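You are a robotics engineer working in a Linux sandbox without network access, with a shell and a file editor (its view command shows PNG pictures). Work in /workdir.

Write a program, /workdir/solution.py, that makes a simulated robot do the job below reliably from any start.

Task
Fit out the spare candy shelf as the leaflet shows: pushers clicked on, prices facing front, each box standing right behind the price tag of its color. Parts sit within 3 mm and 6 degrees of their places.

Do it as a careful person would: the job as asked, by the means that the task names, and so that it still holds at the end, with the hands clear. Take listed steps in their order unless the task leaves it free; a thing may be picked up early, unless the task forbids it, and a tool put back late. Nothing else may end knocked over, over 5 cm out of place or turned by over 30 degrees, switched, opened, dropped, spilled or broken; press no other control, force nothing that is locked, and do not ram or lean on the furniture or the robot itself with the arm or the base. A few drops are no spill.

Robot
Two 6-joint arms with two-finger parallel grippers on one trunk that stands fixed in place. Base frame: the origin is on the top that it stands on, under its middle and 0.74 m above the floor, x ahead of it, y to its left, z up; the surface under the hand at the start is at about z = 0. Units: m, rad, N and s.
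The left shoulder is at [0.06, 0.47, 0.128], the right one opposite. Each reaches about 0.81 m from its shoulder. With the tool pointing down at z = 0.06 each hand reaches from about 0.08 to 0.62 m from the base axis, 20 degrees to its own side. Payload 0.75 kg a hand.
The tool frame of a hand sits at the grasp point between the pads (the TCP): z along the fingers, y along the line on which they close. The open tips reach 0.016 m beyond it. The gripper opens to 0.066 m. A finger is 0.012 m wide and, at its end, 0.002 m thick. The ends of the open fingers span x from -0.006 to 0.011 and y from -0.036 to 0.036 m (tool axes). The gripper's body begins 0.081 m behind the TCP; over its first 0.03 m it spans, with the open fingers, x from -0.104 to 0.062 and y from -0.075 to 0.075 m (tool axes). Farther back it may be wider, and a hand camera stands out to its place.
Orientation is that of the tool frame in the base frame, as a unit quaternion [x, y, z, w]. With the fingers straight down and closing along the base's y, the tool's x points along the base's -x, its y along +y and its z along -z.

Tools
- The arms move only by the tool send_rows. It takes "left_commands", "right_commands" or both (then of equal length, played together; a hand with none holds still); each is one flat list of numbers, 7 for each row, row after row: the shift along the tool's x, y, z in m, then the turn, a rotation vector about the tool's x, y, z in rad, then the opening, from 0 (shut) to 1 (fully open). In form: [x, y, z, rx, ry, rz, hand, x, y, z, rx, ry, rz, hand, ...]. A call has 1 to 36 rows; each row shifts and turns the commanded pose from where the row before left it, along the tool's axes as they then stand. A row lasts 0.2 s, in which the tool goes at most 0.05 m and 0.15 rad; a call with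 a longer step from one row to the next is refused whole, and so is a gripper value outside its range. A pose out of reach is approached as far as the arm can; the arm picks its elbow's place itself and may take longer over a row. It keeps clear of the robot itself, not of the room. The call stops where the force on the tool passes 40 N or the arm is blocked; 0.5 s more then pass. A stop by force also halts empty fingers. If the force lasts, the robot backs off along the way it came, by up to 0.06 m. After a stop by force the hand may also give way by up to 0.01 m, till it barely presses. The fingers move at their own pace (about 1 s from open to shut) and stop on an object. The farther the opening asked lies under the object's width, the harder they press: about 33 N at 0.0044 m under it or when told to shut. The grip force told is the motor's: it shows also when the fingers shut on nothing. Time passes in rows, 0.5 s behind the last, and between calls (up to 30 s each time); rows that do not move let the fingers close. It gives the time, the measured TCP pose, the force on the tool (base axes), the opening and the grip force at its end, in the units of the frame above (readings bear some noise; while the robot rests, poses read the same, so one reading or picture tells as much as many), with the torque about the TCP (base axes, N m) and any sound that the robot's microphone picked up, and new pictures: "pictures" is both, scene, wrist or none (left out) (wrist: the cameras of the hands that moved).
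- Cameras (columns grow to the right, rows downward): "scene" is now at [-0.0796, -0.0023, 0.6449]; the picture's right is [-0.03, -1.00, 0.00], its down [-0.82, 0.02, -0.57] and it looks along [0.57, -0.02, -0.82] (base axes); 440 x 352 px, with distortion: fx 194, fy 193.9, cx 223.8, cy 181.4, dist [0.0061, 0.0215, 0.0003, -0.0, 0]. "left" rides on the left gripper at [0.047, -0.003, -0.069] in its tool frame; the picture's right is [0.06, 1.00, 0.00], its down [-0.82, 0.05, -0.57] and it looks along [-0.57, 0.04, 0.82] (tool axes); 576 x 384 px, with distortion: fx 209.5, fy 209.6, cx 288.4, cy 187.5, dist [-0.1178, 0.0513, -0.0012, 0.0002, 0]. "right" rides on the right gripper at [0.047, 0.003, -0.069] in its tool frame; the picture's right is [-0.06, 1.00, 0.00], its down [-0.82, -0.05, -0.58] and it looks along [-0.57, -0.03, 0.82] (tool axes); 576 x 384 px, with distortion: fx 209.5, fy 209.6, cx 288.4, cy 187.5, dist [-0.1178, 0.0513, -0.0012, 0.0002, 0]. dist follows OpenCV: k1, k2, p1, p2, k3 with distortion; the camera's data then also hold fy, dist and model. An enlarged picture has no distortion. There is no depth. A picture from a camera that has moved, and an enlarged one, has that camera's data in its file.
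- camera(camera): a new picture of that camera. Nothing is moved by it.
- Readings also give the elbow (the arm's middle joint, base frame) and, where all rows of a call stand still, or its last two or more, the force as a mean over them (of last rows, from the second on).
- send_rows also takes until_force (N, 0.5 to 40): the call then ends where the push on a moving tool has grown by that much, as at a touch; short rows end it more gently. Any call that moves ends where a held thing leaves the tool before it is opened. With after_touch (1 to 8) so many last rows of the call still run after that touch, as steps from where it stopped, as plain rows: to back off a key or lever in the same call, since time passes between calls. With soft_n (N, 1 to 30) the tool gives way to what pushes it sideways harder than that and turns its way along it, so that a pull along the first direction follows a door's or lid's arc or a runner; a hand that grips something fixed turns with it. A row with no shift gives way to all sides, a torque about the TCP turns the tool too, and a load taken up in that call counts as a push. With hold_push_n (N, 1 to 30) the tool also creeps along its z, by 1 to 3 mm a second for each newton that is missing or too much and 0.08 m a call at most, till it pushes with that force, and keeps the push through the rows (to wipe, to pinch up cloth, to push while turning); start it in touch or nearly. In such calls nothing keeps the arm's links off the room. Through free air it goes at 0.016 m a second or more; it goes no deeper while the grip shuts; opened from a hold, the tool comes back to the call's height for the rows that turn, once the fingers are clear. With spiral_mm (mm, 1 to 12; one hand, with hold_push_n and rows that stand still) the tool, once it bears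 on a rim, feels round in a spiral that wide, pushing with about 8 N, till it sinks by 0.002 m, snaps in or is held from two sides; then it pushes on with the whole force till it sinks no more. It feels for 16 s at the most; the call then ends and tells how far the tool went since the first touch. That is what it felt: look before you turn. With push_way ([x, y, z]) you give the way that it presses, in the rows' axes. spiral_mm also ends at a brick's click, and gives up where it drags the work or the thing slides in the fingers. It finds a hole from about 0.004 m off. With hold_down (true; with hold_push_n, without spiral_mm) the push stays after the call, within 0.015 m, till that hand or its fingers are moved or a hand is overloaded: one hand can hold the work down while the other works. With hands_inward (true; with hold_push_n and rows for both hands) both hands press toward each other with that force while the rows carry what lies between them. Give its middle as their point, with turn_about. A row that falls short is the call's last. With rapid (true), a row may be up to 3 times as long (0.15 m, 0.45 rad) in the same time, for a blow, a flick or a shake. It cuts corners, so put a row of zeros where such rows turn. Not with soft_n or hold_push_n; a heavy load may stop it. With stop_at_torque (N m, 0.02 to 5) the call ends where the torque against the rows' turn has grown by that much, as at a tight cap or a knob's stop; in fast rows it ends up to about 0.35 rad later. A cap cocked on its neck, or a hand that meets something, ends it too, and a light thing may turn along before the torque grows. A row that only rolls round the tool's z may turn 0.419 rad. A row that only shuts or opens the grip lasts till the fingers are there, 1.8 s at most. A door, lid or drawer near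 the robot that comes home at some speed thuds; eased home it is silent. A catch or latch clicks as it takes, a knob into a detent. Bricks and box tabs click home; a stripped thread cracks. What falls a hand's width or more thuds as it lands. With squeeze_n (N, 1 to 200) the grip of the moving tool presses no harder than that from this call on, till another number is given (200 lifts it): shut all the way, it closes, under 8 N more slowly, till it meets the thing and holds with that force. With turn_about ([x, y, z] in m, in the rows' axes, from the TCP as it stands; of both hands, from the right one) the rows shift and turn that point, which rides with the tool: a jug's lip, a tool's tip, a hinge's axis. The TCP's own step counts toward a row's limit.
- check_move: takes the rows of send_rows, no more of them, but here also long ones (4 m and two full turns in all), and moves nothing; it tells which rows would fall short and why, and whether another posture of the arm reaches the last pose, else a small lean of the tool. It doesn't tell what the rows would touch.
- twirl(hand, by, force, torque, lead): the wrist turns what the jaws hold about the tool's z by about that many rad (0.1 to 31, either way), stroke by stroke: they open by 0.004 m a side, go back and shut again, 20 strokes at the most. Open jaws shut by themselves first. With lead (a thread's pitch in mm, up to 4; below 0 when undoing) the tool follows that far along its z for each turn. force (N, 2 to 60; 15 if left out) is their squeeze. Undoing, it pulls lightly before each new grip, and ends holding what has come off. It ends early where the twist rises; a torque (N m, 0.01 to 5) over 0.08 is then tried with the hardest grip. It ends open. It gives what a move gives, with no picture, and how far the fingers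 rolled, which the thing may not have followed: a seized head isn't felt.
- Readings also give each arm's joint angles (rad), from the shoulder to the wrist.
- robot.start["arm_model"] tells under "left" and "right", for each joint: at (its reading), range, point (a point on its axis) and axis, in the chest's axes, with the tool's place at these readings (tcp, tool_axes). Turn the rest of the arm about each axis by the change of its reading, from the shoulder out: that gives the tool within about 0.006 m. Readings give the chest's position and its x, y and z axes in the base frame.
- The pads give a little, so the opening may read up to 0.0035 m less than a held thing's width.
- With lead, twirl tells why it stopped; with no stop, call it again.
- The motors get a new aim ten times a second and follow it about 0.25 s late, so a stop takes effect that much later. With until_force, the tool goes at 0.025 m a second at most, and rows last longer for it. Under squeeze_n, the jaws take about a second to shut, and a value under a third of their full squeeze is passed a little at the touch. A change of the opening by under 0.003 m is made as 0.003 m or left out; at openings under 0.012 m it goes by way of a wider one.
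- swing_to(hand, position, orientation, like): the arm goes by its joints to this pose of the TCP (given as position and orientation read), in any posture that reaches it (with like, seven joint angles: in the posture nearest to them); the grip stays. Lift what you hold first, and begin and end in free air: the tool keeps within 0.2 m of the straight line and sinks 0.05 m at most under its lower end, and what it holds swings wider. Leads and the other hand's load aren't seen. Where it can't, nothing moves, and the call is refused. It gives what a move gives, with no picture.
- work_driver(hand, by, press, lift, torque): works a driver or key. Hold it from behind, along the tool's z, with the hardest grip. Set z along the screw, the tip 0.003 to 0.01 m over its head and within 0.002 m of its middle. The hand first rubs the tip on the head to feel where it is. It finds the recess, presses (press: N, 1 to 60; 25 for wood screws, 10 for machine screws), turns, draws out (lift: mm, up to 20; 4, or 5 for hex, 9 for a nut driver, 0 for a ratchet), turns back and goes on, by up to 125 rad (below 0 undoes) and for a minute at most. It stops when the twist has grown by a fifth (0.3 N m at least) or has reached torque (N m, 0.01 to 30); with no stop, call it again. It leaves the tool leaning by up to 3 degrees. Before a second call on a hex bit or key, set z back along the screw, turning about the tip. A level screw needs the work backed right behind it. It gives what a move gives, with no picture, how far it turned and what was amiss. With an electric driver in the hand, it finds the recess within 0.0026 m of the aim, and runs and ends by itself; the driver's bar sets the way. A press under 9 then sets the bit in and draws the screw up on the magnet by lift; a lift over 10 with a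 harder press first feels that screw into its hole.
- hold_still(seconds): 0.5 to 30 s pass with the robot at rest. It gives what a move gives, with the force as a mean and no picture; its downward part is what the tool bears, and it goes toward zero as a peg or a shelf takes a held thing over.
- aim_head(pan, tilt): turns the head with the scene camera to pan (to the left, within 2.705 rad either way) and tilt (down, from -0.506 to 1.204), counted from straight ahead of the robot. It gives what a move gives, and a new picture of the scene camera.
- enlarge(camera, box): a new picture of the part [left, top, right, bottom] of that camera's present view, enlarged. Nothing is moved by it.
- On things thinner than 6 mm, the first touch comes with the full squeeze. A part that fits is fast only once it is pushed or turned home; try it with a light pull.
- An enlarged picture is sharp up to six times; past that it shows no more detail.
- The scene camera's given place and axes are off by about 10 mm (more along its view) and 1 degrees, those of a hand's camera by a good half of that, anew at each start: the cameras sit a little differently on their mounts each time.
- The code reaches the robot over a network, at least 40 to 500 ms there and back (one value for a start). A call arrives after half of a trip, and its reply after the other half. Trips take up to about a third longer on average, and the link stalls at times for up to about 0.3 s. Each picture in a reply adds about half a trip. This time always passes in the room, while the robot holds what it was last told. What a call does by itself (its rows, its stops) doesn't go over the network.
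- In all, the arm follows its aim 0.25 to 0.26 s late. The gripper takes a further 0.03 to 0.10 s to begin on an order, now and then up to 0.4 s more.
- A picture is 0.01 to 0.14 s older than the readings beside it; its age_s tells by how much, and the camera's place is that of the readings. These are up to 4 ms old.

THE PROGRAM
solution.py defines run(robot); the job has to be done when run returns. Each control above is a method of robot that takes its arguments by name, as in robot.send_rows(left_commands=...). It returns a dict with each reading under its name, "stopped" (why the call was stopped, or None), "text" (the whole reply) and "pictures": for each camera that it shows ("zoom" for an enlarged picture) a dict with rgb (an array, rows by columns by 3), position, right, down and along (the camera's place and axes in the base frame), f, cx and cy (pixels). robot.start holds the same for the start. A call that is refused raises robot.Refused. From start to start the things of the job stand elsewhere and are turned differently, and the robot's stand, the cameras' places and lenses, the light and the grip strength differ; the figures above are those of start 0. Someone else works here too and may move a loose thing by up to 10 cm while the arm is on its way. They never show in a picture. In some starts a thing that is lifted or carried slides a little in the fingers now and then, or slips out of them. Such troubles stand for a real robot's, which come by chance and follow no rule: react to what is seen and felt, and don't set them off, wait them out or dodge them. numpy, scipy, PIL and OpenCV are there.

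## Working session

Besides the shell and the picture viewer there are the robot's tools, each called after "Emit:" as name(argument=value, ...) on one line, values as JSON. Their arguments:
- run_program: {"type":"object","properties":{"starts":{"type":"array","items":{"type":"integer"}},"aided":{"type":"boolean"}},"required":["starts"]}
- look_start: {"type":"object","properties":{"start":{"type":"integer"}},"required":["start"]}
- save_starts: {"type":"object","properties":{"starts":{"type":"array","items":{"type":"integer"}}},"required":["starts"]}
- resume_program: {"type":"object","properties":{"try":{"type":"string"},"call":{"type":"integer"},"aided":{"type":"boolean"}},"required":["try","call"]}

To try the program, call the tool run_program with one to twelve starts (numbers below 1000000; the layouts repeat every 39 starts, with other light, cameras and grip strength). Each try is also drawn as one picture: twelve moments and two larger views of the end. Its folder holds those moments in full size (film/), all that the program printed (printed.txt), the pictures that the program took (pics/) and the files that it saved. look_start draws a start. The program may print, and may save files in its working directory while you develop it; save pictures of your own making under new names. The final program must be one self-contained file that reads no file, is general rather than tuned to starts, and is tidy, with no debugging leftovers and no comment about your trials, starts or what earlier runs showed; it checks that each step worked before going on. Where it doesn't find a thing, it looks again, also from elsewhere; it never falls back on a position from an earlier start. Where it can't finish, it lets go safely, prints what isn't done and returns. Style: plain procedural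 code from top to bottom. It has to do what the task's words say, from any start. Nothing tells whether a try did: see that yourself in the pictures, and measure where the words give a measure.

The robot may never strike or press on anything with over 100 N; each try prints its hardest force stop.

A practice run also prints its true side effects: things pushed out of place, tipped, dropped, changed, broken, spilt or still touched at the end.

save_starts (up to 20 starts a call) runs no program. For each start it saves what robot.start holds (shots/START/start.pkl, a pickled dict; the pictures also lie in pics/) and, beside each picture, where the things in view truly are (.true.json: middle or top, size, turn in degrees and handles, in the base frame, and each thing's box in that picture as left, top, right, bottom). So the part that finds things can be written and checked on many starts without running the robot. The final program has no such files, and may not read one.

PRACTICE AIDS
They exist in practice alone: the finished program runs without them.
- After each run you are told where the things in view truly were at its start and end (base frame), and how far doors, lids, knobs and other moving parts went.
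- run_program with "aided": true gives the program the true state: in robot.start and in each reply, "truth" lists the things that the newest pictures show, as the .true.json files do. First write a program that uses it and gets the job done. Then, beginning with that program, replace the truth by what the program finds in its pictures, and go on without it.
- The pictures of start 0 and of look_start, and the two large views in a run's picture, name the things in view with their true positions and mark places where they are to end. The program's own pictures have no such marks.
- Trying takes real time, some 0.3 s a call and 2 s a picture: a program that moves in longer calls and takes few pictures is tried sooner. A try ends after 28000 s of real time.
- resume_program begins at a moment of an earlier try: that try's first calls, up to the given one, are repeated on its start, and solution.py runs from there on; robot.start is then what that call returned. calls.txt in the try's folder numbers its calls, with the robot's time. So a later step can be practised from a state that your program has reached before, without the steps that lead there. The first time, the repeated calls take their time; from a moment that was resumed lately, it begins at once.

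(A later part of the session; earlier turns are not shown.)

Emit:
run_program(starts=[0])

```text
start 0: the program ran to its end; ended at 9 s after 11 calls; force stops 0; side effects: none; picture: runs/004_start0/film.png
truly, at the start (base frame, m): lane divider middle [0.346, 0.325, 0.033], turned -89.0 degrees; lane divider middle [0.347, 0.27, 0.033], turned -89.0 degrees; red price tag middle [0.466, -0.322, 0.023], turned -99.0 degrees; raisin box middle [0.363, -0.413, 0.05], turned -99.0 degrees; green price tag middle [0.292, -0.296, 0.023], turned -99.0 degrees; mint box middle [0.45, -0.426, 0.05], turned -99.0 degrees; yellow price tag middle [0.379, -0.309, 0.023], turned -99.0 degrees; fruit chew box middle [0.291, -0.398, 0.05], turned -178.0 degrees; lane pusher middle [0.258, 0.188, 0.036], turned -89.0 degrees; lane pusher middle [0.324, 0.195, 0.022], turned 79.0 degrees; lane pusher middle [0.434, 0.191, 0.036], turned -89.0 degrees; spare candy shelf middle [0.365, -0.052, 0.03], turned -89.0 degrees; divider tray middle [0.347, 0.245, 0.009], turned -89.0 degrees; candy tray middle [0.37, -0.364, 0.007], turned -99.0 degrees; candy shelf leaflet middle [0.595, 0.251, 0.133], turned -89.0 degrees
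truly, at the end (base frame, m): lane divider middle [0.346, 0.325, 0.033], turned -89.0 degrees; lane divider middle [0.347, 0.27, 0.033], turned -89.0 degrees; red price tag middle [0.466, -0.322, 0.023], turned -99.0 degrees; raisin box middle [0.363, -0.413, 0.05], turned -99.0 degrees; green price tag middle [0.292, -0.296, 0.023], turned -99.0 degrees; mint box middle [0.45, -0.426, 0.05], turned -99.0 degrees; yellow price tag middle [0.379, -0.309, 0.023], turned -99.0 degrees; fruit chew box middle [0.291, -0.398, 0.05], turned -178.0 degrees; lane pusher middle [0.258, 0.188, 0.036], turned -89.0 degrees; lane pusher middle [0.324, 0.195, 0.022], turned 79.0 degrees; lane pusher middle [0.434, 0.191, 0.036], turned -89.0 degrees; candy tray middle [0.37, -0.364, 0.007], turned -99.0 degrees; divider tray middle [0.347, 0.245, 0.009], turned -89.0 degrees
 [0.0, 0.0, 1.0]]
head pan, tilt: [-0.03, 0.965]
taken
3.29 times; it has an f, cx and cy of its own {'position': array([-0.0796, -0.0023,  0.6449]), 'right': array([-0.0293, -0.9996,  0.    ]), 'down': array([-0.8214,  0.0241, -0.5699]), 'along': array([ 0.5696, -0.0167, -0.8217]), 'f': 638.6, 'cx': 468.8, 'cy': 376.6, 'age_s': 0.034, 'rgb': (351, 440, 3)}
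6.87 times; it has an f, cx and cy of its own {'position': array([-0.0796, -0.0023,  0.6449]), 'right': array([-0.0293, -0.9996,  0.    ]), 'down': array([-0.8214,  0.0241, -0.5699]), 'along': array([ 0.5696, -0.0167, -0.8217]), 'f': 1333.4, 'cx': 943.7, 'cy': 730.8, 'age_s': 0.025, 'rgb': (351, 440, 3)}
6.79 times; it has an f, cx and cy of its own {'position': array([-0.0796, -0.0023,  0.6449]), 'right': array([-0.0293, -0.9996,  0.    ]), 'down': array([-0.8214,  0.0241, -0.5699]), 'along': array([ 0.5696, -0.0167, -0.8217]), 'f': 1316.7, 'cx': 533.3, 'cy': 726.4, 'age_s': 0.049, 'rgb': (351, 440, 3)}
6.87 times; it has an f, cx and cy of its own {'position': array([-0.0796, -0.0023,  0.6449]), 'right': array([-0.0293, -0.9996,  0.    ]), 'down': array([-0.8214,  0.0241, -0.5699]), 'along': array([ 0.5696, -0.0167, -0.8217]), 'f': 1333.4, 'cx': 946.0, 'cy': 459.1, 'age_s': 0.04, 'rgb': (351, 440, 3)}
6.78 times; it has an f, cx and cy of its own {'position': array([-0.0796, -0.0023,  0.6449]), 'right': array([-0.0293, -0.9996,  0.    ]), 'down': array([-0.8214,  0.0241, -0.5699]), 'along': array([ 0.5696, -0.0167, -0.8217]), 'f': 1315.0, 'cx': 533.2, 'cy': 455.7, 'age_s': 0.032, 'rgb': (351, 440, 3)}
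5.23 times; it has an f, cx and cy of its own {'position': array([-0.0796, -0.0023,  0.6449]), 'right': array([-0.0293, -0.9996,  0.    ]), 'down': array([-0.8214,  0.0241, -0.5699]), 'along': array([ 0.5696, -0.0167, -0.8217]), 'f': 1015.1, 'cx': 187.5, 'cy': 190.4, 'age_s': 0.046, 'rgb': (351, 440, 3)}
4.68 times; it has an f, cx and cy of its own {'position': array([-0.0796, -0.0023,  0.6449]), 'right': array([-0.0293, -0.9996,  0.    ]), 'down': array([-0.8214,  0.0241, -0.5699]), 'along': array([ 0.5696, -0.0167, -0.8217]), 'f': 907.0, 'cx': 563.8, 'cy': 146.9, 'age_s': 0.047, 'rgb': (351, 440, 3)}
4.55 times; it has an f, cx and cy of its own {'position': array([-0.0796, -0.0023,  0.6449]), 'right': array([-0.0293, -0.9996,  0.    ]), 'down': array([-0.8214,  0.0241, -0.5699]), 'along': array([ 0.5696, -0.0167, -0.8217]), 'f': 883.1, 'cx': -159.5, 'cy': 211.2, 'age_s': 0.038, 'rgb': (351, 440, 3)}
```

```bash
cd /workdir; ls runs/004_start0 runs/004_start0/pics; head -c 2500 runs/004_start0/printed.txt; cat runs/004_start0/calls.txt; cat > montage.py <<'E'
import sys
from PIL import Image
def montage(files,out,cols=2,scale=1.0):
    ims=[Image.open(f).convert('RGB') if isinstance(f,str) else Image.fromarray(f) for f in files]
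    ims=[i.resize((int(i.width*scale),int(i.height*scale)),Image.LANCZOS) if scale!=1 else i for i in ims]
    w=max(i.width for i in ims);h=max(i.height for i in ims)
    rows=(len(ims)+cols-1)//cols
    M=Image.new('RGB',(w*cols,h*rows))
    for k,i in enumerate(ims): M.paste(i,((k%cols)*w,(k//cols)*h))
    M.save(out)
if __name__=='__main__':
    montage(sys.argv[4:],sys.argv[1],int(sys.argv[2]),float(sys.argv[3]))
E
cd runs/004_start0/pics; python3 /workdir/montage.py /workdir/m1.png 2 1.6 $(ls *zoom*.png | sed -n 2,5p);  python3 /workdir/montage.py /workdir/m2.png 2 1.6 $(ls *zoom*.png | sed -n '1p;6,8p')
```

```text
runs/004_start0:
calls.txt
film
film.png
pics
printed.txt
solution.py

runs/004_start0/pics:
000_left.json
000_left.png
000_right.json
000_right.png
000_scene.json
000_scene.png
003_scene.json
003_scene.png
004_zoom.json
004_zoom.png
005_zoom.json
005_zoom.png
006_zoom.json
006_zoom.png
007_zoom.json
007_zoom.png
008_zoom.json
008_zoom.png
009_zoom.json
009_zoom.png
010_zoom.json
010_zoom.png
011_zoom.json
011_zoom.png
clock: 2.3
left_position: [0.1512, 0.4996, 0.3001]
left_orientation: [0.0, 1.0, 0.0, 0.0]
left_wrist_force: [2.9, -1.0, 2.4]
left_torque: [0.0, -0.03, 0.07]
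left_grip_width: 0.066
left_gripper_force: 0.1
left_joint angles: [-0.314, -0.815, 0.0, 1.965, 0.0, 1.993, -0.316]
left_elbow: [-0.109, 0.4149, 0.3769]
right_position: [0.3509, -0.2273, 0.2494]
right_orientation: [-0.002, 1.0, -0.007, -0.006]
right_wrist_force: [3.2, 4.0, 2.2]
right_torque: [-0.09, 0.05, -0.02]
right_grip_width: 0.066
right_gripper_force: 0.2
right_joint angles: [0.696, 0.082, 0.0, 1.398, -0.002, 1.679, 0.691]
right_elbow: [0.124, -0.4157, 0.4219]
chest position: [-0.0001, -0.0002, 0.1281]
chest axes: [[1.0, 0.0001, 0.0], [-0.0001, 1.0, 0.0], [0.0, 0.0, 1.0]]
head pan, tilt: [-0.03, 0.965]
clock: 4.5
left_position: [0.1507, 0.4994, 0.2993]
left_orientation: [0.0, 1.0, -0.001, -0.001]
left_wrist_force: [2.0, -0.7, 3.3]
left_torque: [0.0, -0.03, 0.1]
left_grip_width: 0.066
left_gripper_force: 0.0
left_joint angles: [-0.314, -0.819, 0.0, 1.969, 0.0, 1.993, -0.316]
left_elbow: [-0.109, 0.4149, 0.3769]
right_position: [0.2528, -0.55, 0.2973]
right_orientation: [-0.002, 1.0, 0.002, -0.006]
right_wrist_force: [3.0, -0.8, 3.6]
right_torque: [-0.02, -0.06, -0.08]
right_grip_width: 0.066
right_gripper_force: 0.0
right_joint angles: [-0.391, -0.459, 0.0, 1.782, -0.002, 1.833, -0.396]
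right_elbow: [-0.0129, -0.4401, 0.423]
chest position: [-0.0001, -0.0002, 0.1281]
chest axes: [[1.0, 0.0, 0.0], [0.0, 1.0, 0.0], [0.0, 0.0, 1.0]]
head pan, tilt: [-0.03, 0.965]
taken
3.29 times; it has an f, cx and cy of its own {'position': array([-0.0796, -0.0023,  0.6449]), 'right': array([-0.0293, -0.9996,  0.    ]), 'down': array([-0.8214,  0.0241, -0.5699]), 'along': array([ 0.5696, -0.0167, -0.8217]), 'f': 638.6, 'cx': 468.8, 'cy': 376.6, 'age_s': 0.034, 'rgb': (351, 440, 3)}
6.87 times; it has an f, cx and cy of its own {'position': array([-0.0796, -0.0023,  0.6449]), 'right': array([-0.0293, -0.9996,  0.    ]), 'down': array([-0.8214,  0.0241, -0.5699]), 'along': array([ 0.5696, -0.0167, -0.8217]), 'f': 1333.4, 'cx': 943.7, 'cy': 730.8, 'age_s': 0.025, 'rgb': (351, 440, 3)}
6.79 times; it has an f, cx and cy of its own {'position': array([-0.0796, -0.0023,  0.6449]), 'right': array([-0.0293, -0.9996,  0.    ]), 'down': array([-0.8214,  0.0241, -0.5699]), 'along': array([ 0.5696, -0.0167, -0.8217]), 'f': 1316.7, 'cx': 533.3, 'cy': 726.4, 'age_s': 0.049, 'rgb': (351, 440, 3)}
6.87 times; it has an f, cx and cy1 2.3 s swing_to
2 4.5 s swing_to
3 4.9 s camera
4 5.3 s enlarge
5 5.8 s enlarge
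6 6.2 s enlarge
7 6.7 s enlarge
8 7.2 s enlarge
9 7.6 s enlarge
10 8.1 s enlarge
11 8.5 s enlarge
```

View /workdir/m1.png

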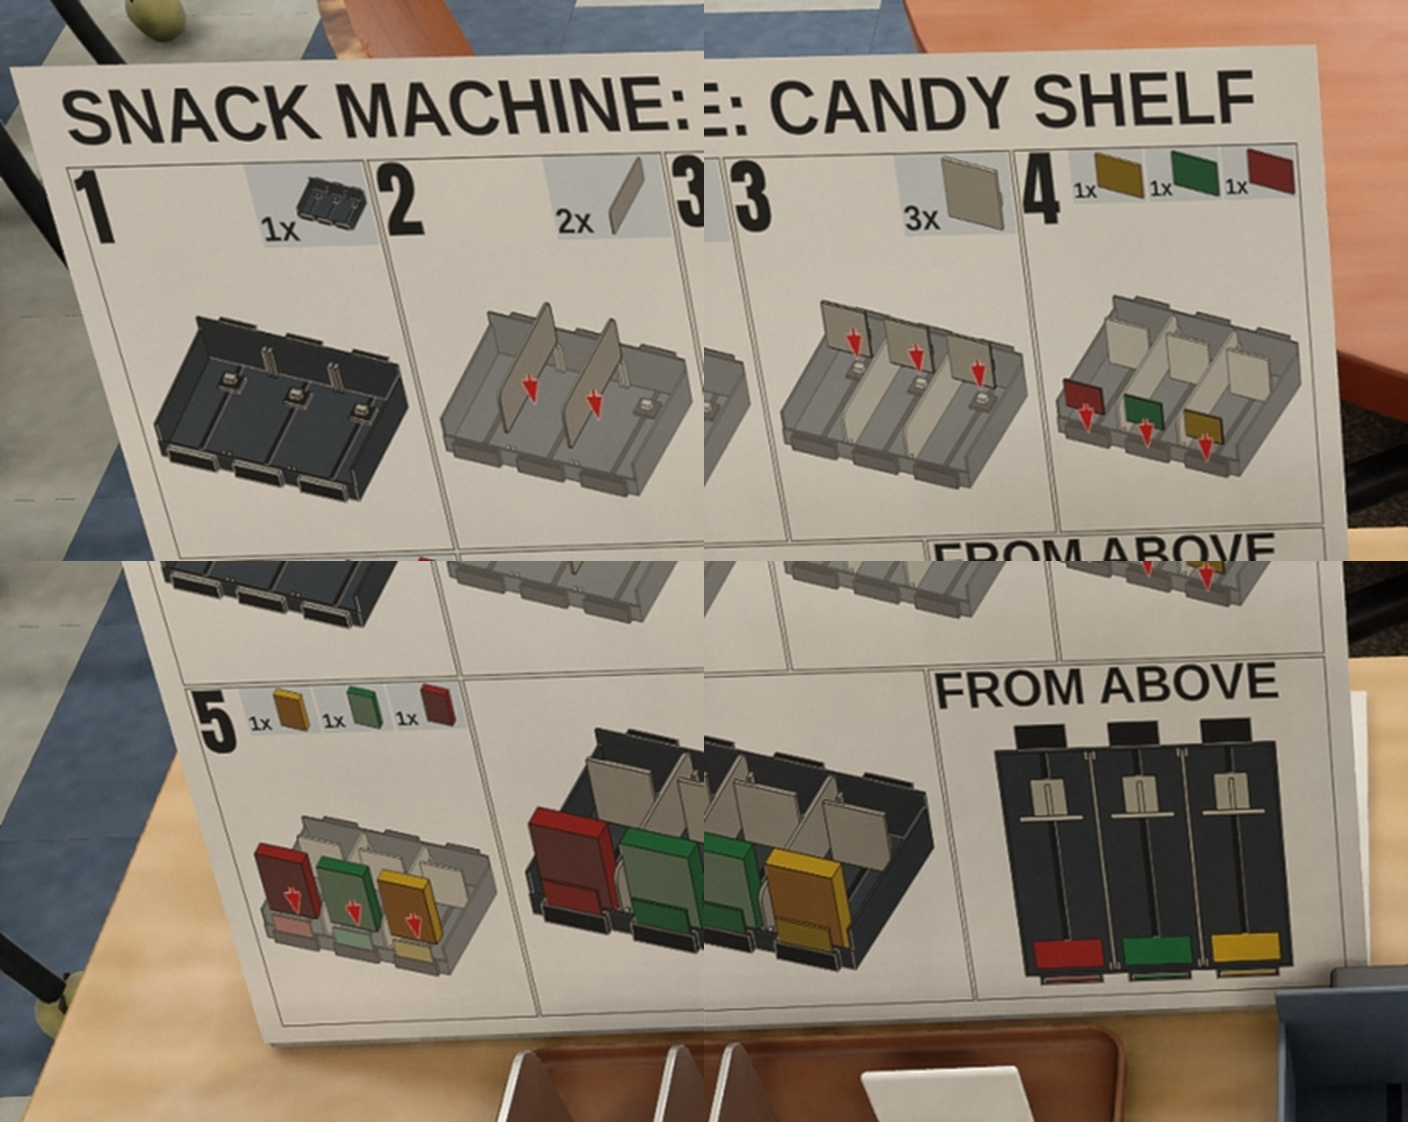

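View /workdir/m2.png

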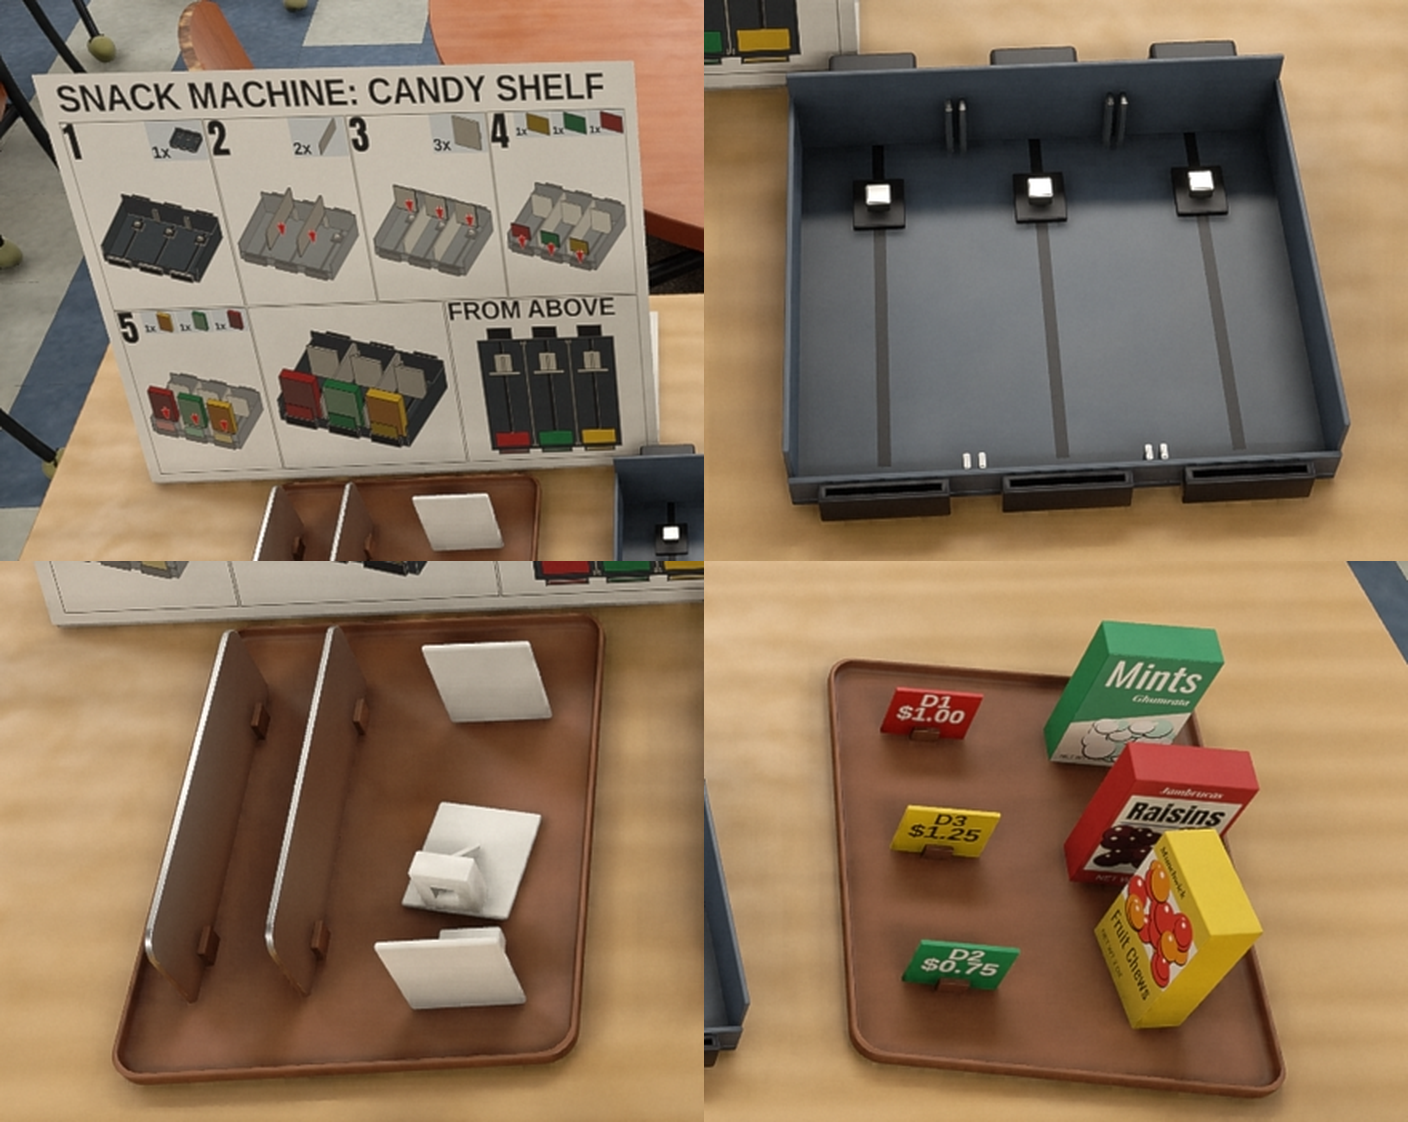

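View /workdir/runs/004_start0/film.png

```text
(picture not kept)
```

```bash
cd /workdir; ls runs/004_start0/film; python3 -c "
from PIL import Image
import glob
for f in sorted(glob.glob('runs/004_start0/film/*')): print(f, Image.open(f).size)"
```

```text
00_0s.png
01_0s.png
02_0s.png
03_5s.png
04_5s.png
05_5s.png
06_5s.png
07_5s.png
08_5s.png
09_9s.png
10_9s.png
11_9s.png
runs/004_start0/film/00_0s.png (640, 400)
runs/004_start0/film/01_0s.png (640, 400)
runs/004_start0/film/02_0s.png (640, 400)
runs/004_start0/film/03_5s.png (640, 400)
runs/004_start0/film/04_5s.png (640, 400)
runs/004_start0/film/05_5s.png (640, 400)
runs/004_start0/film/06_5s.png (640, 400)
runs/004_start0/film/07_5s.png (640, 400)
runs/004_start0/film/08_5s.png (640, 400)
runs/004_start0/film/09_9s.png (640, 400)
runs/004_start0/film/10_9s.png (640, 400)
runs/004_start0/film/11_9s.png (640, 400)
```

```bash
cd /workdir; cat > solution.py <<'E'
import numpy as np, pickle
from scipy.spatial.transform import Rotation as R
np.set_printoptions(precision=4,suppress=True)
LOG=[]
def rz(a): return R.from_euler('z',a,degrees=True)
def ry(a): return R.from_euler('y',a,degrees=True)
DOWN=R.from_quat([0,1,0,0])
def run(robot):
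    cmd={h:[np.array(robot.start[h+'_position']),R.from_quat(robot.start[h+'_orientation'])] for h in('left','right')}
    def move(h,p,Q,g=1.0,pad=2,**kw):
        p=np.array(p,float);p0,Q0=cmd[h]
        rv=(Q0.inv()*Q).as_rotvec()
        n=int(max(1,np.ceil(np.linalg.norm(p-p0)/0.03),np.ceil(np.linalg.norm(rv)/0.12)))
        rows=[];c=Q0
        for i in range(n):
            rows+=list(c.inv().apply((p-p0)/n))+list(rv/n)+[g]; c=c*R.from_rotvec(rv/n)
        rows+=[0,0,0,0,0,0,g]*pad
        r=robot.send_rows(**{h+'_commands':[float(x) for x in rows]},**kw)
        cmd[h]=[p,Q]
        m=np.array(r[h+'_position']);mq=R.from_quat(r[h+'_orientation'])
        print(h,'cmd',p,'err mm',(m-p)*1000,'deg',np.degrees((mq*Q.inv()).as_rotvec()),'F',r[h+'_wrist_force'],r['stopped'],r['clock'])
        return r
    def shot(h,name,boxes=()):
        r=robot.camera(camera=h); LOG.append((name,h,r))
        for b in boxes:
            LOG.append((name+'z',h,robot.enlarge(camera=h,box=b)))
    move('right',[0.25,-0.45,0.25],DOWN)
    r=move('left',[0.34,-0.05,0.2],DOWN); print(r['text']); print(r.keys())
    for k in range(5): move('left',[0.34+0.001*(k+1),-0.05,0.2],DOWN)
    for k in range(5): move('left',[0.345-0.001*(k+1),-0.05,0.2],DOWN)
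    for k in range(5): move('left',[0.34,-0.05+0.001*(k+1),0.2],DOWN)
    for k in range(5): move('left',[0.34,-0.045-0.001*(k+1),0.2],DOWN)
    for k in range(5): move('left',[0.34,-0.05,0.2-0.001*(k+1)],DOWN)
    for k in range(5): move('left',[0.34,-0.05,0.195+0.001*(k+1)],DOWN)
    Z=[[144,0,432,192]]
    move('left',[0.34,-0.05,0.2],DOWN); shot('left','shelf',Z)
    move('left',[0.43,-0.05,0.10],DOWN); shot('left','shelf',Z+[[240,80,336,144]])
    move('left',[0.27,-0.05,0.08],DOWN); shot('left','shelf',Z)
    move('left',[0.27,-0.05,0.12],DOWN)
    move('left',[0.40,-0.05,0.10],rz(-70)*DOWN); shot('left','shelf',Z)
    move('left',[0.26,-0.05,0.08],rz(-70)*DOWN); shot('left','shelf',Z)
    move('left',[0.26,-0.05,0.14],DOWN)
    move('left',[0.34,0.19,0.12],DOWN); shot('left','push',Z)
    move('left',[0.32,0.19,0.09],rz(-70)*DOWN); shot('left','push',Z)
    move('left',[0.28,0.19,0.11],rz(-140)*DOWN); shot('left','push',Z)
    move('left',[0.32,0.19,0.10],rz(-20)*DOWN)
    move('left',[0.34,0.21,0.11],rz(80)*DOWN); shot('left','push',Z)
    move('left',[0.44,0.21,0.11],rz(80)*DOWN); shot('left','push',Z)
    move('left',[0.30,0.3,0.2],DOWN)
    move('right',[0.30,-0.29,0.16],DOWN)
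    move('right',[0.30,-0.28,0.10],DOWN); shot('right','tag',Z)
    move('right',[0.30,-0.28,0.2],DOWN)
    pickle.dump(LOG,open('log.pkl','wb'))
E
```

```text
(no output)
```

Emit:
run_program(starts=[0], aided=true)

```text
start 0: the program ran to its end; ended at 105 s after 72 calls; force stops 0; side effects: none; picture: runs/005_start0/film.png
truly, at the start (base frame, m): lane divider middle [0.346, 0.325, 0.033], turned -89.0 degrees; lane divider middle [0.347, 0.27, 0.033], turned -89.0 degrees; red price tag middle [0.466, -0.322, 0.023], turned -99.0 degrees; raisin box middle [0.363, -0.413, 0.05], turned -99.0 degrees; green price tag middle [0.292, -0.296, 0.023], turned -99.0 degrees; mint box middle [0.45, -0.426, 0.05], turned -99.0 degrees; yellow price tag middle [0.379, -0.309, 0.023], turned -99.0 degrees; fruit chew box middle [0.291, -0.398, 0.05], turned -178.0 degrees; lane pusher middle [0.258, 0.188, 0.036], turned -89.0 degrees; lane pusher middle [0.324, 0.195, 0.022], turned 79.0 degrees; lane pusher middle [0.434, 0.191, 0.036], turned -89.0 degrees; spare candy shelf middle [0.365, -0.052, 0.03], turned -89.0 degrees; divider tray middle [0.347, 0.245, 0.009], turned -89.0 degrees; candy tray middle [0.37, -0.364, 0.007], turned -99.0 degrees; candy shelf leaflet middle [0.595, 0.251, 0.133], turned -89.0 degrees
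truly, at the end (base frame, m): lane divider middle [0.346, 0.325, 0.033], turned -89.0 degrees; lane divider middle [0.347, 0.27, 0.033], turned -89.0 degrees; red price tag middle [0.466, -0.322, 0.023], turned -99.0 degrees; raisin box middle [0.363, -0.413, 0.05], turned -99.0 degrees; green price tag middle [0.292, -0.296, 0.023], turned -99.0 degrees; mint box middle [0.45, -0.426, 0.05], turned -99.0 degrees; yellow price tag middle [0.379, -0.309, 0.023], turned -99.0 degrees; fruit chew box middle [0.291, -0.398, 0.05], turned -178.0 degrees; lane pusher middle [0.258, 0.188, 0.036], turned -89.0 degrees; lane pusher middle [0.324, 0.195, 0.022], turned 79.0 degrees; lane pusher middle [0.434, 0.191, 0.036], turned -89.0 degrees; candy tray middle [0.37, -0.364, 0.007], turned -99.0 degrees; divider tray middle [0.347, 0.245, 0.009], turned -89.0 degrees; spare candy shelf middle [0.365, -0.052, 0.03], turned -89.0 degrees; candy shelf leaflet middle [0.595, 0.251, 0.133], turned -89.0 degrees
ft cmd [ 0.34  -0.05   0.196] err mm [ 2.4 65.6 -0.6] deg [ 1.7187  0.9166 -0.1146] F [0.7, -0.4, -1.2] None 41.3
left cmd [ 0.34  -0.05   0.197] err mm [ 2.3 65.9  0.8] deg [ 1.4896  0.8021 -0.1146] F [-2.0, 2.7, -3.4] None 42.7
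left cmd [ 0.34  -0.05   0.198] err mm [ 2.  66.2  9.1] deg [ 0.6875  0.3438 -0.1146] F [-2.2, 7.4, -2.2] None 44.1
left cmd [ 0.34  -0.05   0.199] err mm [ 2.  66.2  9.2] deg [ 0.573   0.2292 -0.1146] F [-3.5, 5.2, -1.6] None 45.5
left cmd [ 0.34 -0.05  0.2 ] err mm [ 2.  66.3  8.2] deg [ 0.6875  0.3438 -0.1146] F [-2.6, 5.0, -0.3] None 46.9
left cmd [ 0.34 -0.05  0.2 ] err mm [ 2.  66.3  8.2] deg [ 0.6875  0.3438 -0.1146] F [-2.7, 5.1, -0.7] None 48.4
left cmd [ 0.43 -0.05  0.1 ] err mm [-31.6  68.   39.9] deg [0.6875 0.3438 0.2292] F [-2.4, 3.2, 1.3] None 50.9
left cmd [ 0.27 -0.05  0.08] err mm [-34.9  67.9  33.8] deg [ 1.2604  0.3438 -0.4583] F [3.7, -10.2, 0.8] None 54.8
left cmd [ 0.27 -0.05  0.12] err mm [-34.8  66.8  30. ] deg [ 1.9478  0.5729 -0.4583] F [1.7, -0.8, -2.4] None 57.4
left cmd [ 0.4  -0.05  0.1 ] err mm [-36.5  67.   39. ] deg [ 0.6102  0.2721 -0.0497] F [-8.0, 12.1, -3.2] None 60.8
left cmd [ 0.26 -0.05  0.08] err mm [-33.   68.6  33.2] deg [ 1.2767  0.2251 -0.6224] F [5.2, -9.7, 0.8] None 63.9
left cmd [ 0.26 -0.05  0.14] err mm [-32.8  67.9  29.8] deg [ 1.7187  0.4583 -0.9166] F [-1.1, 2.0, -3.5] None 68.2
left cmd [0.34 0.19 0.12] err mm [-29.4  66.1  43.3] deg [ 0.1146  0.4584 -0.3438] F [4.0, -5.0, 2.2] None 71.2
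left cmd [0.32 0.19 0.09] err mm [-28.8  67.   40.1] deg [0.1033 0.3474 0.6169] F [4.7, -3.6, 1.4] None 75.6
left cmd [0.28 0.19 0.11] err mm [-29.4  67.8  40.7] deg [0.1371 0.2939 0.3874] F [1.4, -2.6, 0.5] None 79.9
left cmd [0.32 0.19 0.1 ] err mm [-35.   68.9  39.4] deg [ 0.0597  0.3387 -0.9788] F [-3.8, 3.3, -2.0] None 85.7
left cmd [0.34 0.21 0.11] err mm [-33.4  66.8  40.5] deg [ 0.0424  0.4844 -0.5503] F [-0.8, -0.3, -0.8] None 89.9
left cmd [0.44 0.21 0.11] err mm [-36.1  65.7  41. ] deg [0.1302 0.5583 0.0956] F [-5.9, 1.8, -2.3] None 92.8
left cmd [0.3 0.3 0.2] err mm [-30.2  64.3  42.7] deg [-0.3438  0.2292  0.    ] F [2.5, -3.7, 2.0] None 97.3
right cmd [ 0.3  -0.29  0.16] err mm [-1.6 -3.1 -1. ] deg [ 0.      0.     -0.1146] F [-3.2, -3.2, -1.6] None 100.0
right cmd [ 0.3  -0.28  0.1 ] err mm [ 1.3 -0.3  5.1] deg [ 0.5729 -0.6875 -0.2292] F [0.9, -0.4, 2.8] None 101.8
right cmd [ 0.3  -0.28  0.2 ] err mm [-1.  -2.1 -3.8] deg [-0.4584  0.5729 -0.2292] F [0.5, 0.0, -3.7] None 104.7
```

```bash
cd /workdir; head -c 7000 runs/005_start0/printed.txt; ls runs/005_start0
```

```text
right cmd [ 0.25 -0.45  0.25] err mm [ 1.4 -0.5  0.9] deg [ 0.3438 -0.4584  0.1146] F [3.2, 2.0, 2.5] None 2.9
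left cmd [ 0.34 -0.05  0.2 ] err mm [ 1.6 66.9 10.6] deg [ 0.573   0.2292 -0.2292] F [-2.4, 4.6, -0.7] None 4.4
clock: 4.4
left_position: [0.3416, 0.0169, 0.2106]
left_orientation: [0.002, 1.0, 0.005, -0.002]
left_wrist_force: [-2.4, 4.6, -0.7]
left_torque: [-0.01, -0.04, -0.06]
left_grip_width: 0.066
left_gripper_force: 0.1
left_joint angles: [1.016, 0.86, 0.0, 0.255, -0.002, 2.039, 1.009]
left_elbow: [0.1997, 0.2439, 0.278]
left hand out of reach, approached as far as the arm can: row 3 (row 3: the arm is stretched; short by 0.012 m and 0.0 rad)
right_position: [0.2514, -0.4504, 0.2508]
right_orientation: [-0.001, 1.0, 0.003, 0.004]
right_wrist_force: [4.5, 1.2, 2.6]
right_torque: [-0.05, -0.03, -0.08]
right_grip_width: 0.066
right_gripper_force: 0.0
right_joint angles: [0.096, -0.555, 0.0, 2.005, 0.007, 1.682, 0.094]
right_elbow: [-0.0469, -0.48, 0.4139]
left joints allow a turn about the tool's z of: [4.014, -1.92]
chest position: [-0.0001, -0.0002, 0.1281]
chest axes: [[1.0, 0.0, 0.0], [0.0, 1.0, 0.0], [0.0, 0.0, 1.0]]
head pan, tilt: [-0.03, 0.965]
dict_keys(['stopped', 'text', 'clock', 'left_position', 'left_orientation', 'left_wrist_force', 'left_torque', 'left_grip_width', 'left_gripper_force', 'left_joint angles', 'left_elbow', 'left hand out of reach, approached as far as the arm can', 'right_position', 'right_orientation', 'right_wrist_force', 'right_torque', 'right_grip_width', 'right_gripper_force', 'right_joint angles', 'right_elbow', "left joints allow a turn about the tool's z of", 'chest position', 'chest axes', 'head pan, tilt', 'truth', 'pictures'])
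left cmd [ 0.341 -0.05   0.2  ] err mm [ 0.7 66.8 10.8] deg [ 0.573   0.2292 -0.2292] F [0.1, 1.8, 0.2] None 5.8
left cmd [ 0.342 -0.05   0.2  ] err mm [ 0.  66.6  9.2] deg [ 0.6875  0.3438 -0.3438] F [-1.7, 3.3, 0.4] None 7.2
left cmd [ 0.343 -0.05   0.2  ] err mm [-1.  66.4  9.4] deg [ 0.573   0.2292 -0.2292] F [-1.2, 1.0, 0.4] None 8.7
left cmd [ 0.344 -0.05   0.2  ] err mm [-1.9 66.4  9.3] deg [ 0.573   0.2292 -0.2292] F [-2.4, 2.1, 0.6] None 10.1
left cmd [ 0.345 -0.05   0.2  ] err mm [-2.8 66.1  8.8] deg [ 0.573   0.2292 -0.2292] F [-1.1, 2.8, 0.8] None 11.5
left cmd [ 0.344 -0.05   0.2  ] err mm [-1.7 65.9  8. ] deg [ 0.6875  0.3438 -0.3438] F [-1.7, 2.6, 0.2] None 12.9
left cmd [ 0.343 -0.05   0.2  ] err mm [-0.7 65.9  8.4] deg [ 0.573   0.2292 -0.2292] F [-1.7, 2.3, 0.1] None 14.3
left cmd [ 0.342 -0.05   0.2  ] err mm [ 0.1 66.1  8.4] deg [ 0.6875  0.3438 -0.3438] F [-1.2, 1.7, 0.5] None 15.7
left cmd [ 0.341 -0.05   0.2  ] err mm [ 1.1 66.1  8.4] deg [ 0.6875  0.3438 -0.3438] F [-1.2, 2.5, 0.8] None 17.1
left cmd [ 0.34 -0.05  0.2 ] err mm [ 2.6 65.4  8.4] deg [ 0.4584  0.1146 -0.2292] F [1.2, 0.0, 0.4] None 18.6
left cmd [ 0.34  -0.049  0.2  ] err mm [ 3.1 63.5 -1.6] deg [ 1.4896  0.8021 -0.2292] F [2.3, -3.8, -1.7] None 20.0
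left cmd [ 0.34  -0.048  0.2  ] err mm [ 2.5 63.4 -2. ] deg [ 1.375   0.6875 -0.2292] F [6.0, -9.9, 2.2] None 21.4
left cmd [ 0.34  -0.047  0.2  ] err mm [ 1.8 63.8 -1.9] deg [ 1.6041  0.9167 -0.2292] F [0.3, -1.9, -1.9] None 22.9
left cmd [ 0.34  -0.046  0.2  ] err mm [ 1.6 63.1 -1.8] deg [ 1.7187  0.9166 -0.2292] F [-2.0, 2.8, -3.7] None 24.3
left cmd [ 0.34  -0.045  0.2  ] err mm [ 1.6 62.1 -1.8] deg [ 1.7187  0.9166 -0.1146] F [1.4, -2.3, -1.1] None 25.7
left cmd [ 0.34  -0.046  0.2  ] err mm [ 1.6 63.1 -1.8] deg [ 1.7187  0.9166 -0.1146] F [0.9, -2.4, -0.9] None 27.1
left cmd [ 0.34  -0.047  0.2  ] err mm [ 1.6 64.1 -1.8] deg [ 1.7187  0.9166 -0.1146] F [0.9, -3.0, -0.3] None 28.6
left cmd [ 0.34  -0.048  0.2  ] err mm [ 1.6 65.1 -1.8] deg [ 1.7187  0.9166 -0.2292] F [-1.0, 2.0, -3.9] None 30.0
left cmd [ 0.34  -0.049  0.2  ] err mm [ 1.5 65.9  9.2] deg [ 0.6875  0.3438 -0.2292] F [-2.7, 6.0, -1.4] None 31.4
left cmd [ 0.34 -0.05  0.2 ] err mm [ 1.5 66.9  9.2] deg [ 0.6875  0.3438 -0.2292] F [-4.0, 5.5, -1.1] None 32.8
left cmd [ 0.34  -0.05   0.199] err mm [ 1.9 66.5  9.7] deg [ 0.6875  0.3438 -0.2292] F [-2.6, 4.4, -1.2] None 34.2
left cmd [ 0.34  -0.05   0.198] err mm [ 2.4 65.9  9.8] deg [ 0.6875  0.3438 -0.2292] F [-2.9, 4.1, -1.1] None 35.6
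left cmd [ 0.34  -0.05   0.197] err mm [ 3.5 63.7 -1.6] deg [ 1.4896  0.8021 -0.2292] F [5.3, -7.8, 1.5] None 37.0
left cmd [ 0.34  -0.05   0.196] err mm [ 3.2 64.2 -1. ] deg [ 1.375   0.6875 -0.2292] F [7.2, -10.0, 1.7] None 38.5
left cmd [ 0.34  -0.05   0.195] err mm [ 3.2 64.3 -1.6] deg [ 1.375   0.6875 -0.1146] F [8.1, -10.3, 3.6] None 39.9
left cmd [ 0.34  -0.05   0.196] err mm [ 2.4 65.6 -0.6] deg [ 1.7187  0.9166 -0.1146] F [0.7, -0.4, -1.2] None 41.3
left cmd [ 0.34  -0.05   0.197] err mm [ 2.3 65.9  0.8] deg [ 1.4896  0.8021 -0.1146] F [-2.0, 2.7, -3.4] None 42.7
left cmd [ 0.34  -0.05   0.198] err mm [ 2.  66.2  9.1] deg [ 0.6875  0.3438 -0.1146] F [-2.2, 7.4, -2.2] None 44.1
left cmd [ 0.34  -0.05   0.199] err mm [ 2.  66.2  9.2] deg [ 0.573   0.2292 -0.1146] F [-3.5, 5.2, -1.6] None 45.5
left cmd [ 0.34 -0.05  0.2 ] err mm [ 2.  66.3  8.2] deg [ 0.6875  0.3438 -0.1146] F [-2.6, 5.0, -0.3] None 46.9
left cmd [ 0.34 -0.05  0.2 ] err mm [ 2.  66.3  8.2] deg [ 0.6875  0.3438 -0.1146] F [-2.7, 5.1, -0.7] None 48.4
left cmd [ 0.43 -0.05  0.1 ] err mm [-31.6  68.   39.9] deg [0.6875 0.3438 0.2292] F [-2.4, 3.2, 1.3] None 50.9
left cmd [ 0.27 -0.05  0.08] err mm [-34.9  67.9  33.8] deg [ 1.2604  0.3438 -0.4583] F [3.7, -10.2, 0.8] None 54.8
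left cmd [ 0.27 -0.05  0.12] err mm [-34.8  66.8  30. ] deg [ 1.9478  0.5729 -0.4583] F [1.7, -0.8, -2.4] None 57.4
left cmd [ 0.4  -0.05  0.1 ] err mm [-36.5  67.   39. ] deg [ 0.6102  0.2721 -0.0497] F [-8.0, 12.1, -3.2] None 60.8
left cmd [ 0.26 -0.05  0.08] err mm [-33.   68.6  33.2] deg [ 1.2767  0.2251 -0.6224] F [5.2, -9.7, 0.8] None 63.9
left cmd [ 0.26 -0.05  0.14] err mm [-32.8  67.9  29.8] deg [ 1.7187  0.4583 -0.9166] F [-1.1, 2.0, -3.5] None 68.2
left cmd [0.34 0.19 0.12] err mm [-29.4  66.1  43.3] deg [ 0.1146  0.4584 -0.3438] F [4.0, -5.0, 2.2] None 71.2
left cmd [0.32 0.19 0.09] err mm [-28.8  67.   40.1] deg [0.1033 0.3474 0.6169] F [4.7, -3.6, 1.4] None 75.6
left cmd [0.28 0.19 0.11] err mm [-29.4  67.8  40.7] deg [0.1371 0.2939 0.3874] F [1.4, -2.6, 0.5] None 79.9
left cmd [0.32 0.19 0.1 ] err mm [-35.   68.9  39.4] deg [ 0.0597  0.3387 -0.9788] F [-3.8, 3.3, -2.0] None 85.7
left cmd [0.34 0.21 0.11] err mm [-33.4  66.8  40.5] deg [ 0.0424  0.4844 -0.5503] F [-0.8, -0.3, -0.8] None 89.9
left cmd [0.44 0.21 0.11] err mm [-36.1  65.7  41. ] deg [0.1302 0.5583 0.0956] F [-5.9, 1.8, -2.3] None 92.8
left cmd [0.3 0.3 0.2] err mm [-30.2  64.3  42.7] deg [-0.3438  0.2292  0.    ] F [2.5, -3.7, 2.0] None 97.3
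right cmd [ 0.3  -0.29  0.16] err mm [-1.6 -3.1 -1. ] deg [ 0.      0.     -0.1146] F [-3.2, -3.2, -1.6] None 100.0
right cmd [ 0.3  -0.28  0.1 ] err mm [ 1.3 -0.3  5.1] deg [ 0.5729 -0.6875 -0.2292] F [0.9, -0.4, 2.8] None 101.8
right cmd [ 0.3  -0.28  0.2 calls.txt
film
film.png
log.pkl
pics
printed.txt
solution.py
```

```bash
cd /workdir; python3 -c "
import pickle
from montage import montage
L=pickle.load(open('runs/005_start0/log.pkl','rb'))
ims=[]
for n,h,r in L:
    for c,p in r['pictures'].items():
        ims.append(p['rgb']); print(len(ims)-1,n,c,p['rgb'].shape,p['f'],p['cx'],p['cy'])
montage([ims[i] for i in (1,3,4,6,8,10)],'m1.png',2,1.2)
montage([ims[i] for i in (12,14,16,18,20,22)],'m2.png',2,1.2)
print(L[0][2]['truth'][:2])
"
```

```text
0 shelf left (384, 576, 3) 209.5 288.4 187.5
1 shelfz zoom (384, 576, 3) 393.4 288.9 374.8
2 shelf left (384, 576, 3) 209.5 288.4 187.5
3 shelfz zoom (384, 576, 3) 393.4 288.9 374.8
4 shelfz zoom (384, 576, 3) 1193.5 290.1 632.5
5 shelf left (384, 576, 3) 209.5 288.4 187.5
6 shelfz zoom (384, 576, 3) 393.4 288.9 374.8
7 shelf left (384, 576, 3) 209.5 288.4 187.5
8 shelfz zoom (384, 576, 3) 393.4 288.9 374.8
9 shelf left (384, 576, 3) 209.5 288.4 187.5
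10 shelfz zoom (384, 576, 3) 393.4 288.9 374.8
11 push left (384, 576, 3) 209.5 288.4 187.5
12 pushz zoom (384, 576, 3) 393.4 288.9 374.8
13 push left (384, 576, 3) 209.5 288.4 187.5
14 pushz zoom (384, 576, 3) 393.4 288.9 374.8
15 push left (384, 576, 3) 209.5 288.4 187.5
16 pushz zoom (384, 576, 3) 393.4 288.9 374.8
17 push left (384, 576, 3) 209.5 288.4 187.5
18 pushz zoom (384, 576, 3) 393.4 288.9 374.8
19 push left (384, 576, 3) 209.5 288.4 187.5
20 pushz zoom (384, 576, 3) 393.4 288.9 374.8
21 tag right (384, 576, 3) 209.5 288.4 187.5
22 tagz zoom (384, 576, 3) 393.4 288.9 374.8
[{'name': 'lane divider', 'centre': [0.346, 0.325, 0.033], 'size': [0.003, 0.199, 0.058], 'yaw': -89.0, 'tilt': 0, 'foot_top_z': [0.004, 0.062]}, {'name': 'lane divider', 'centre': [0.347, 0.27, 0.033], 'size': [0.003, 0.199, 0.058], 'yaw': -89.0, 'tilt': 0, 'foot_top_z': [0.004, 0.062]}]
```

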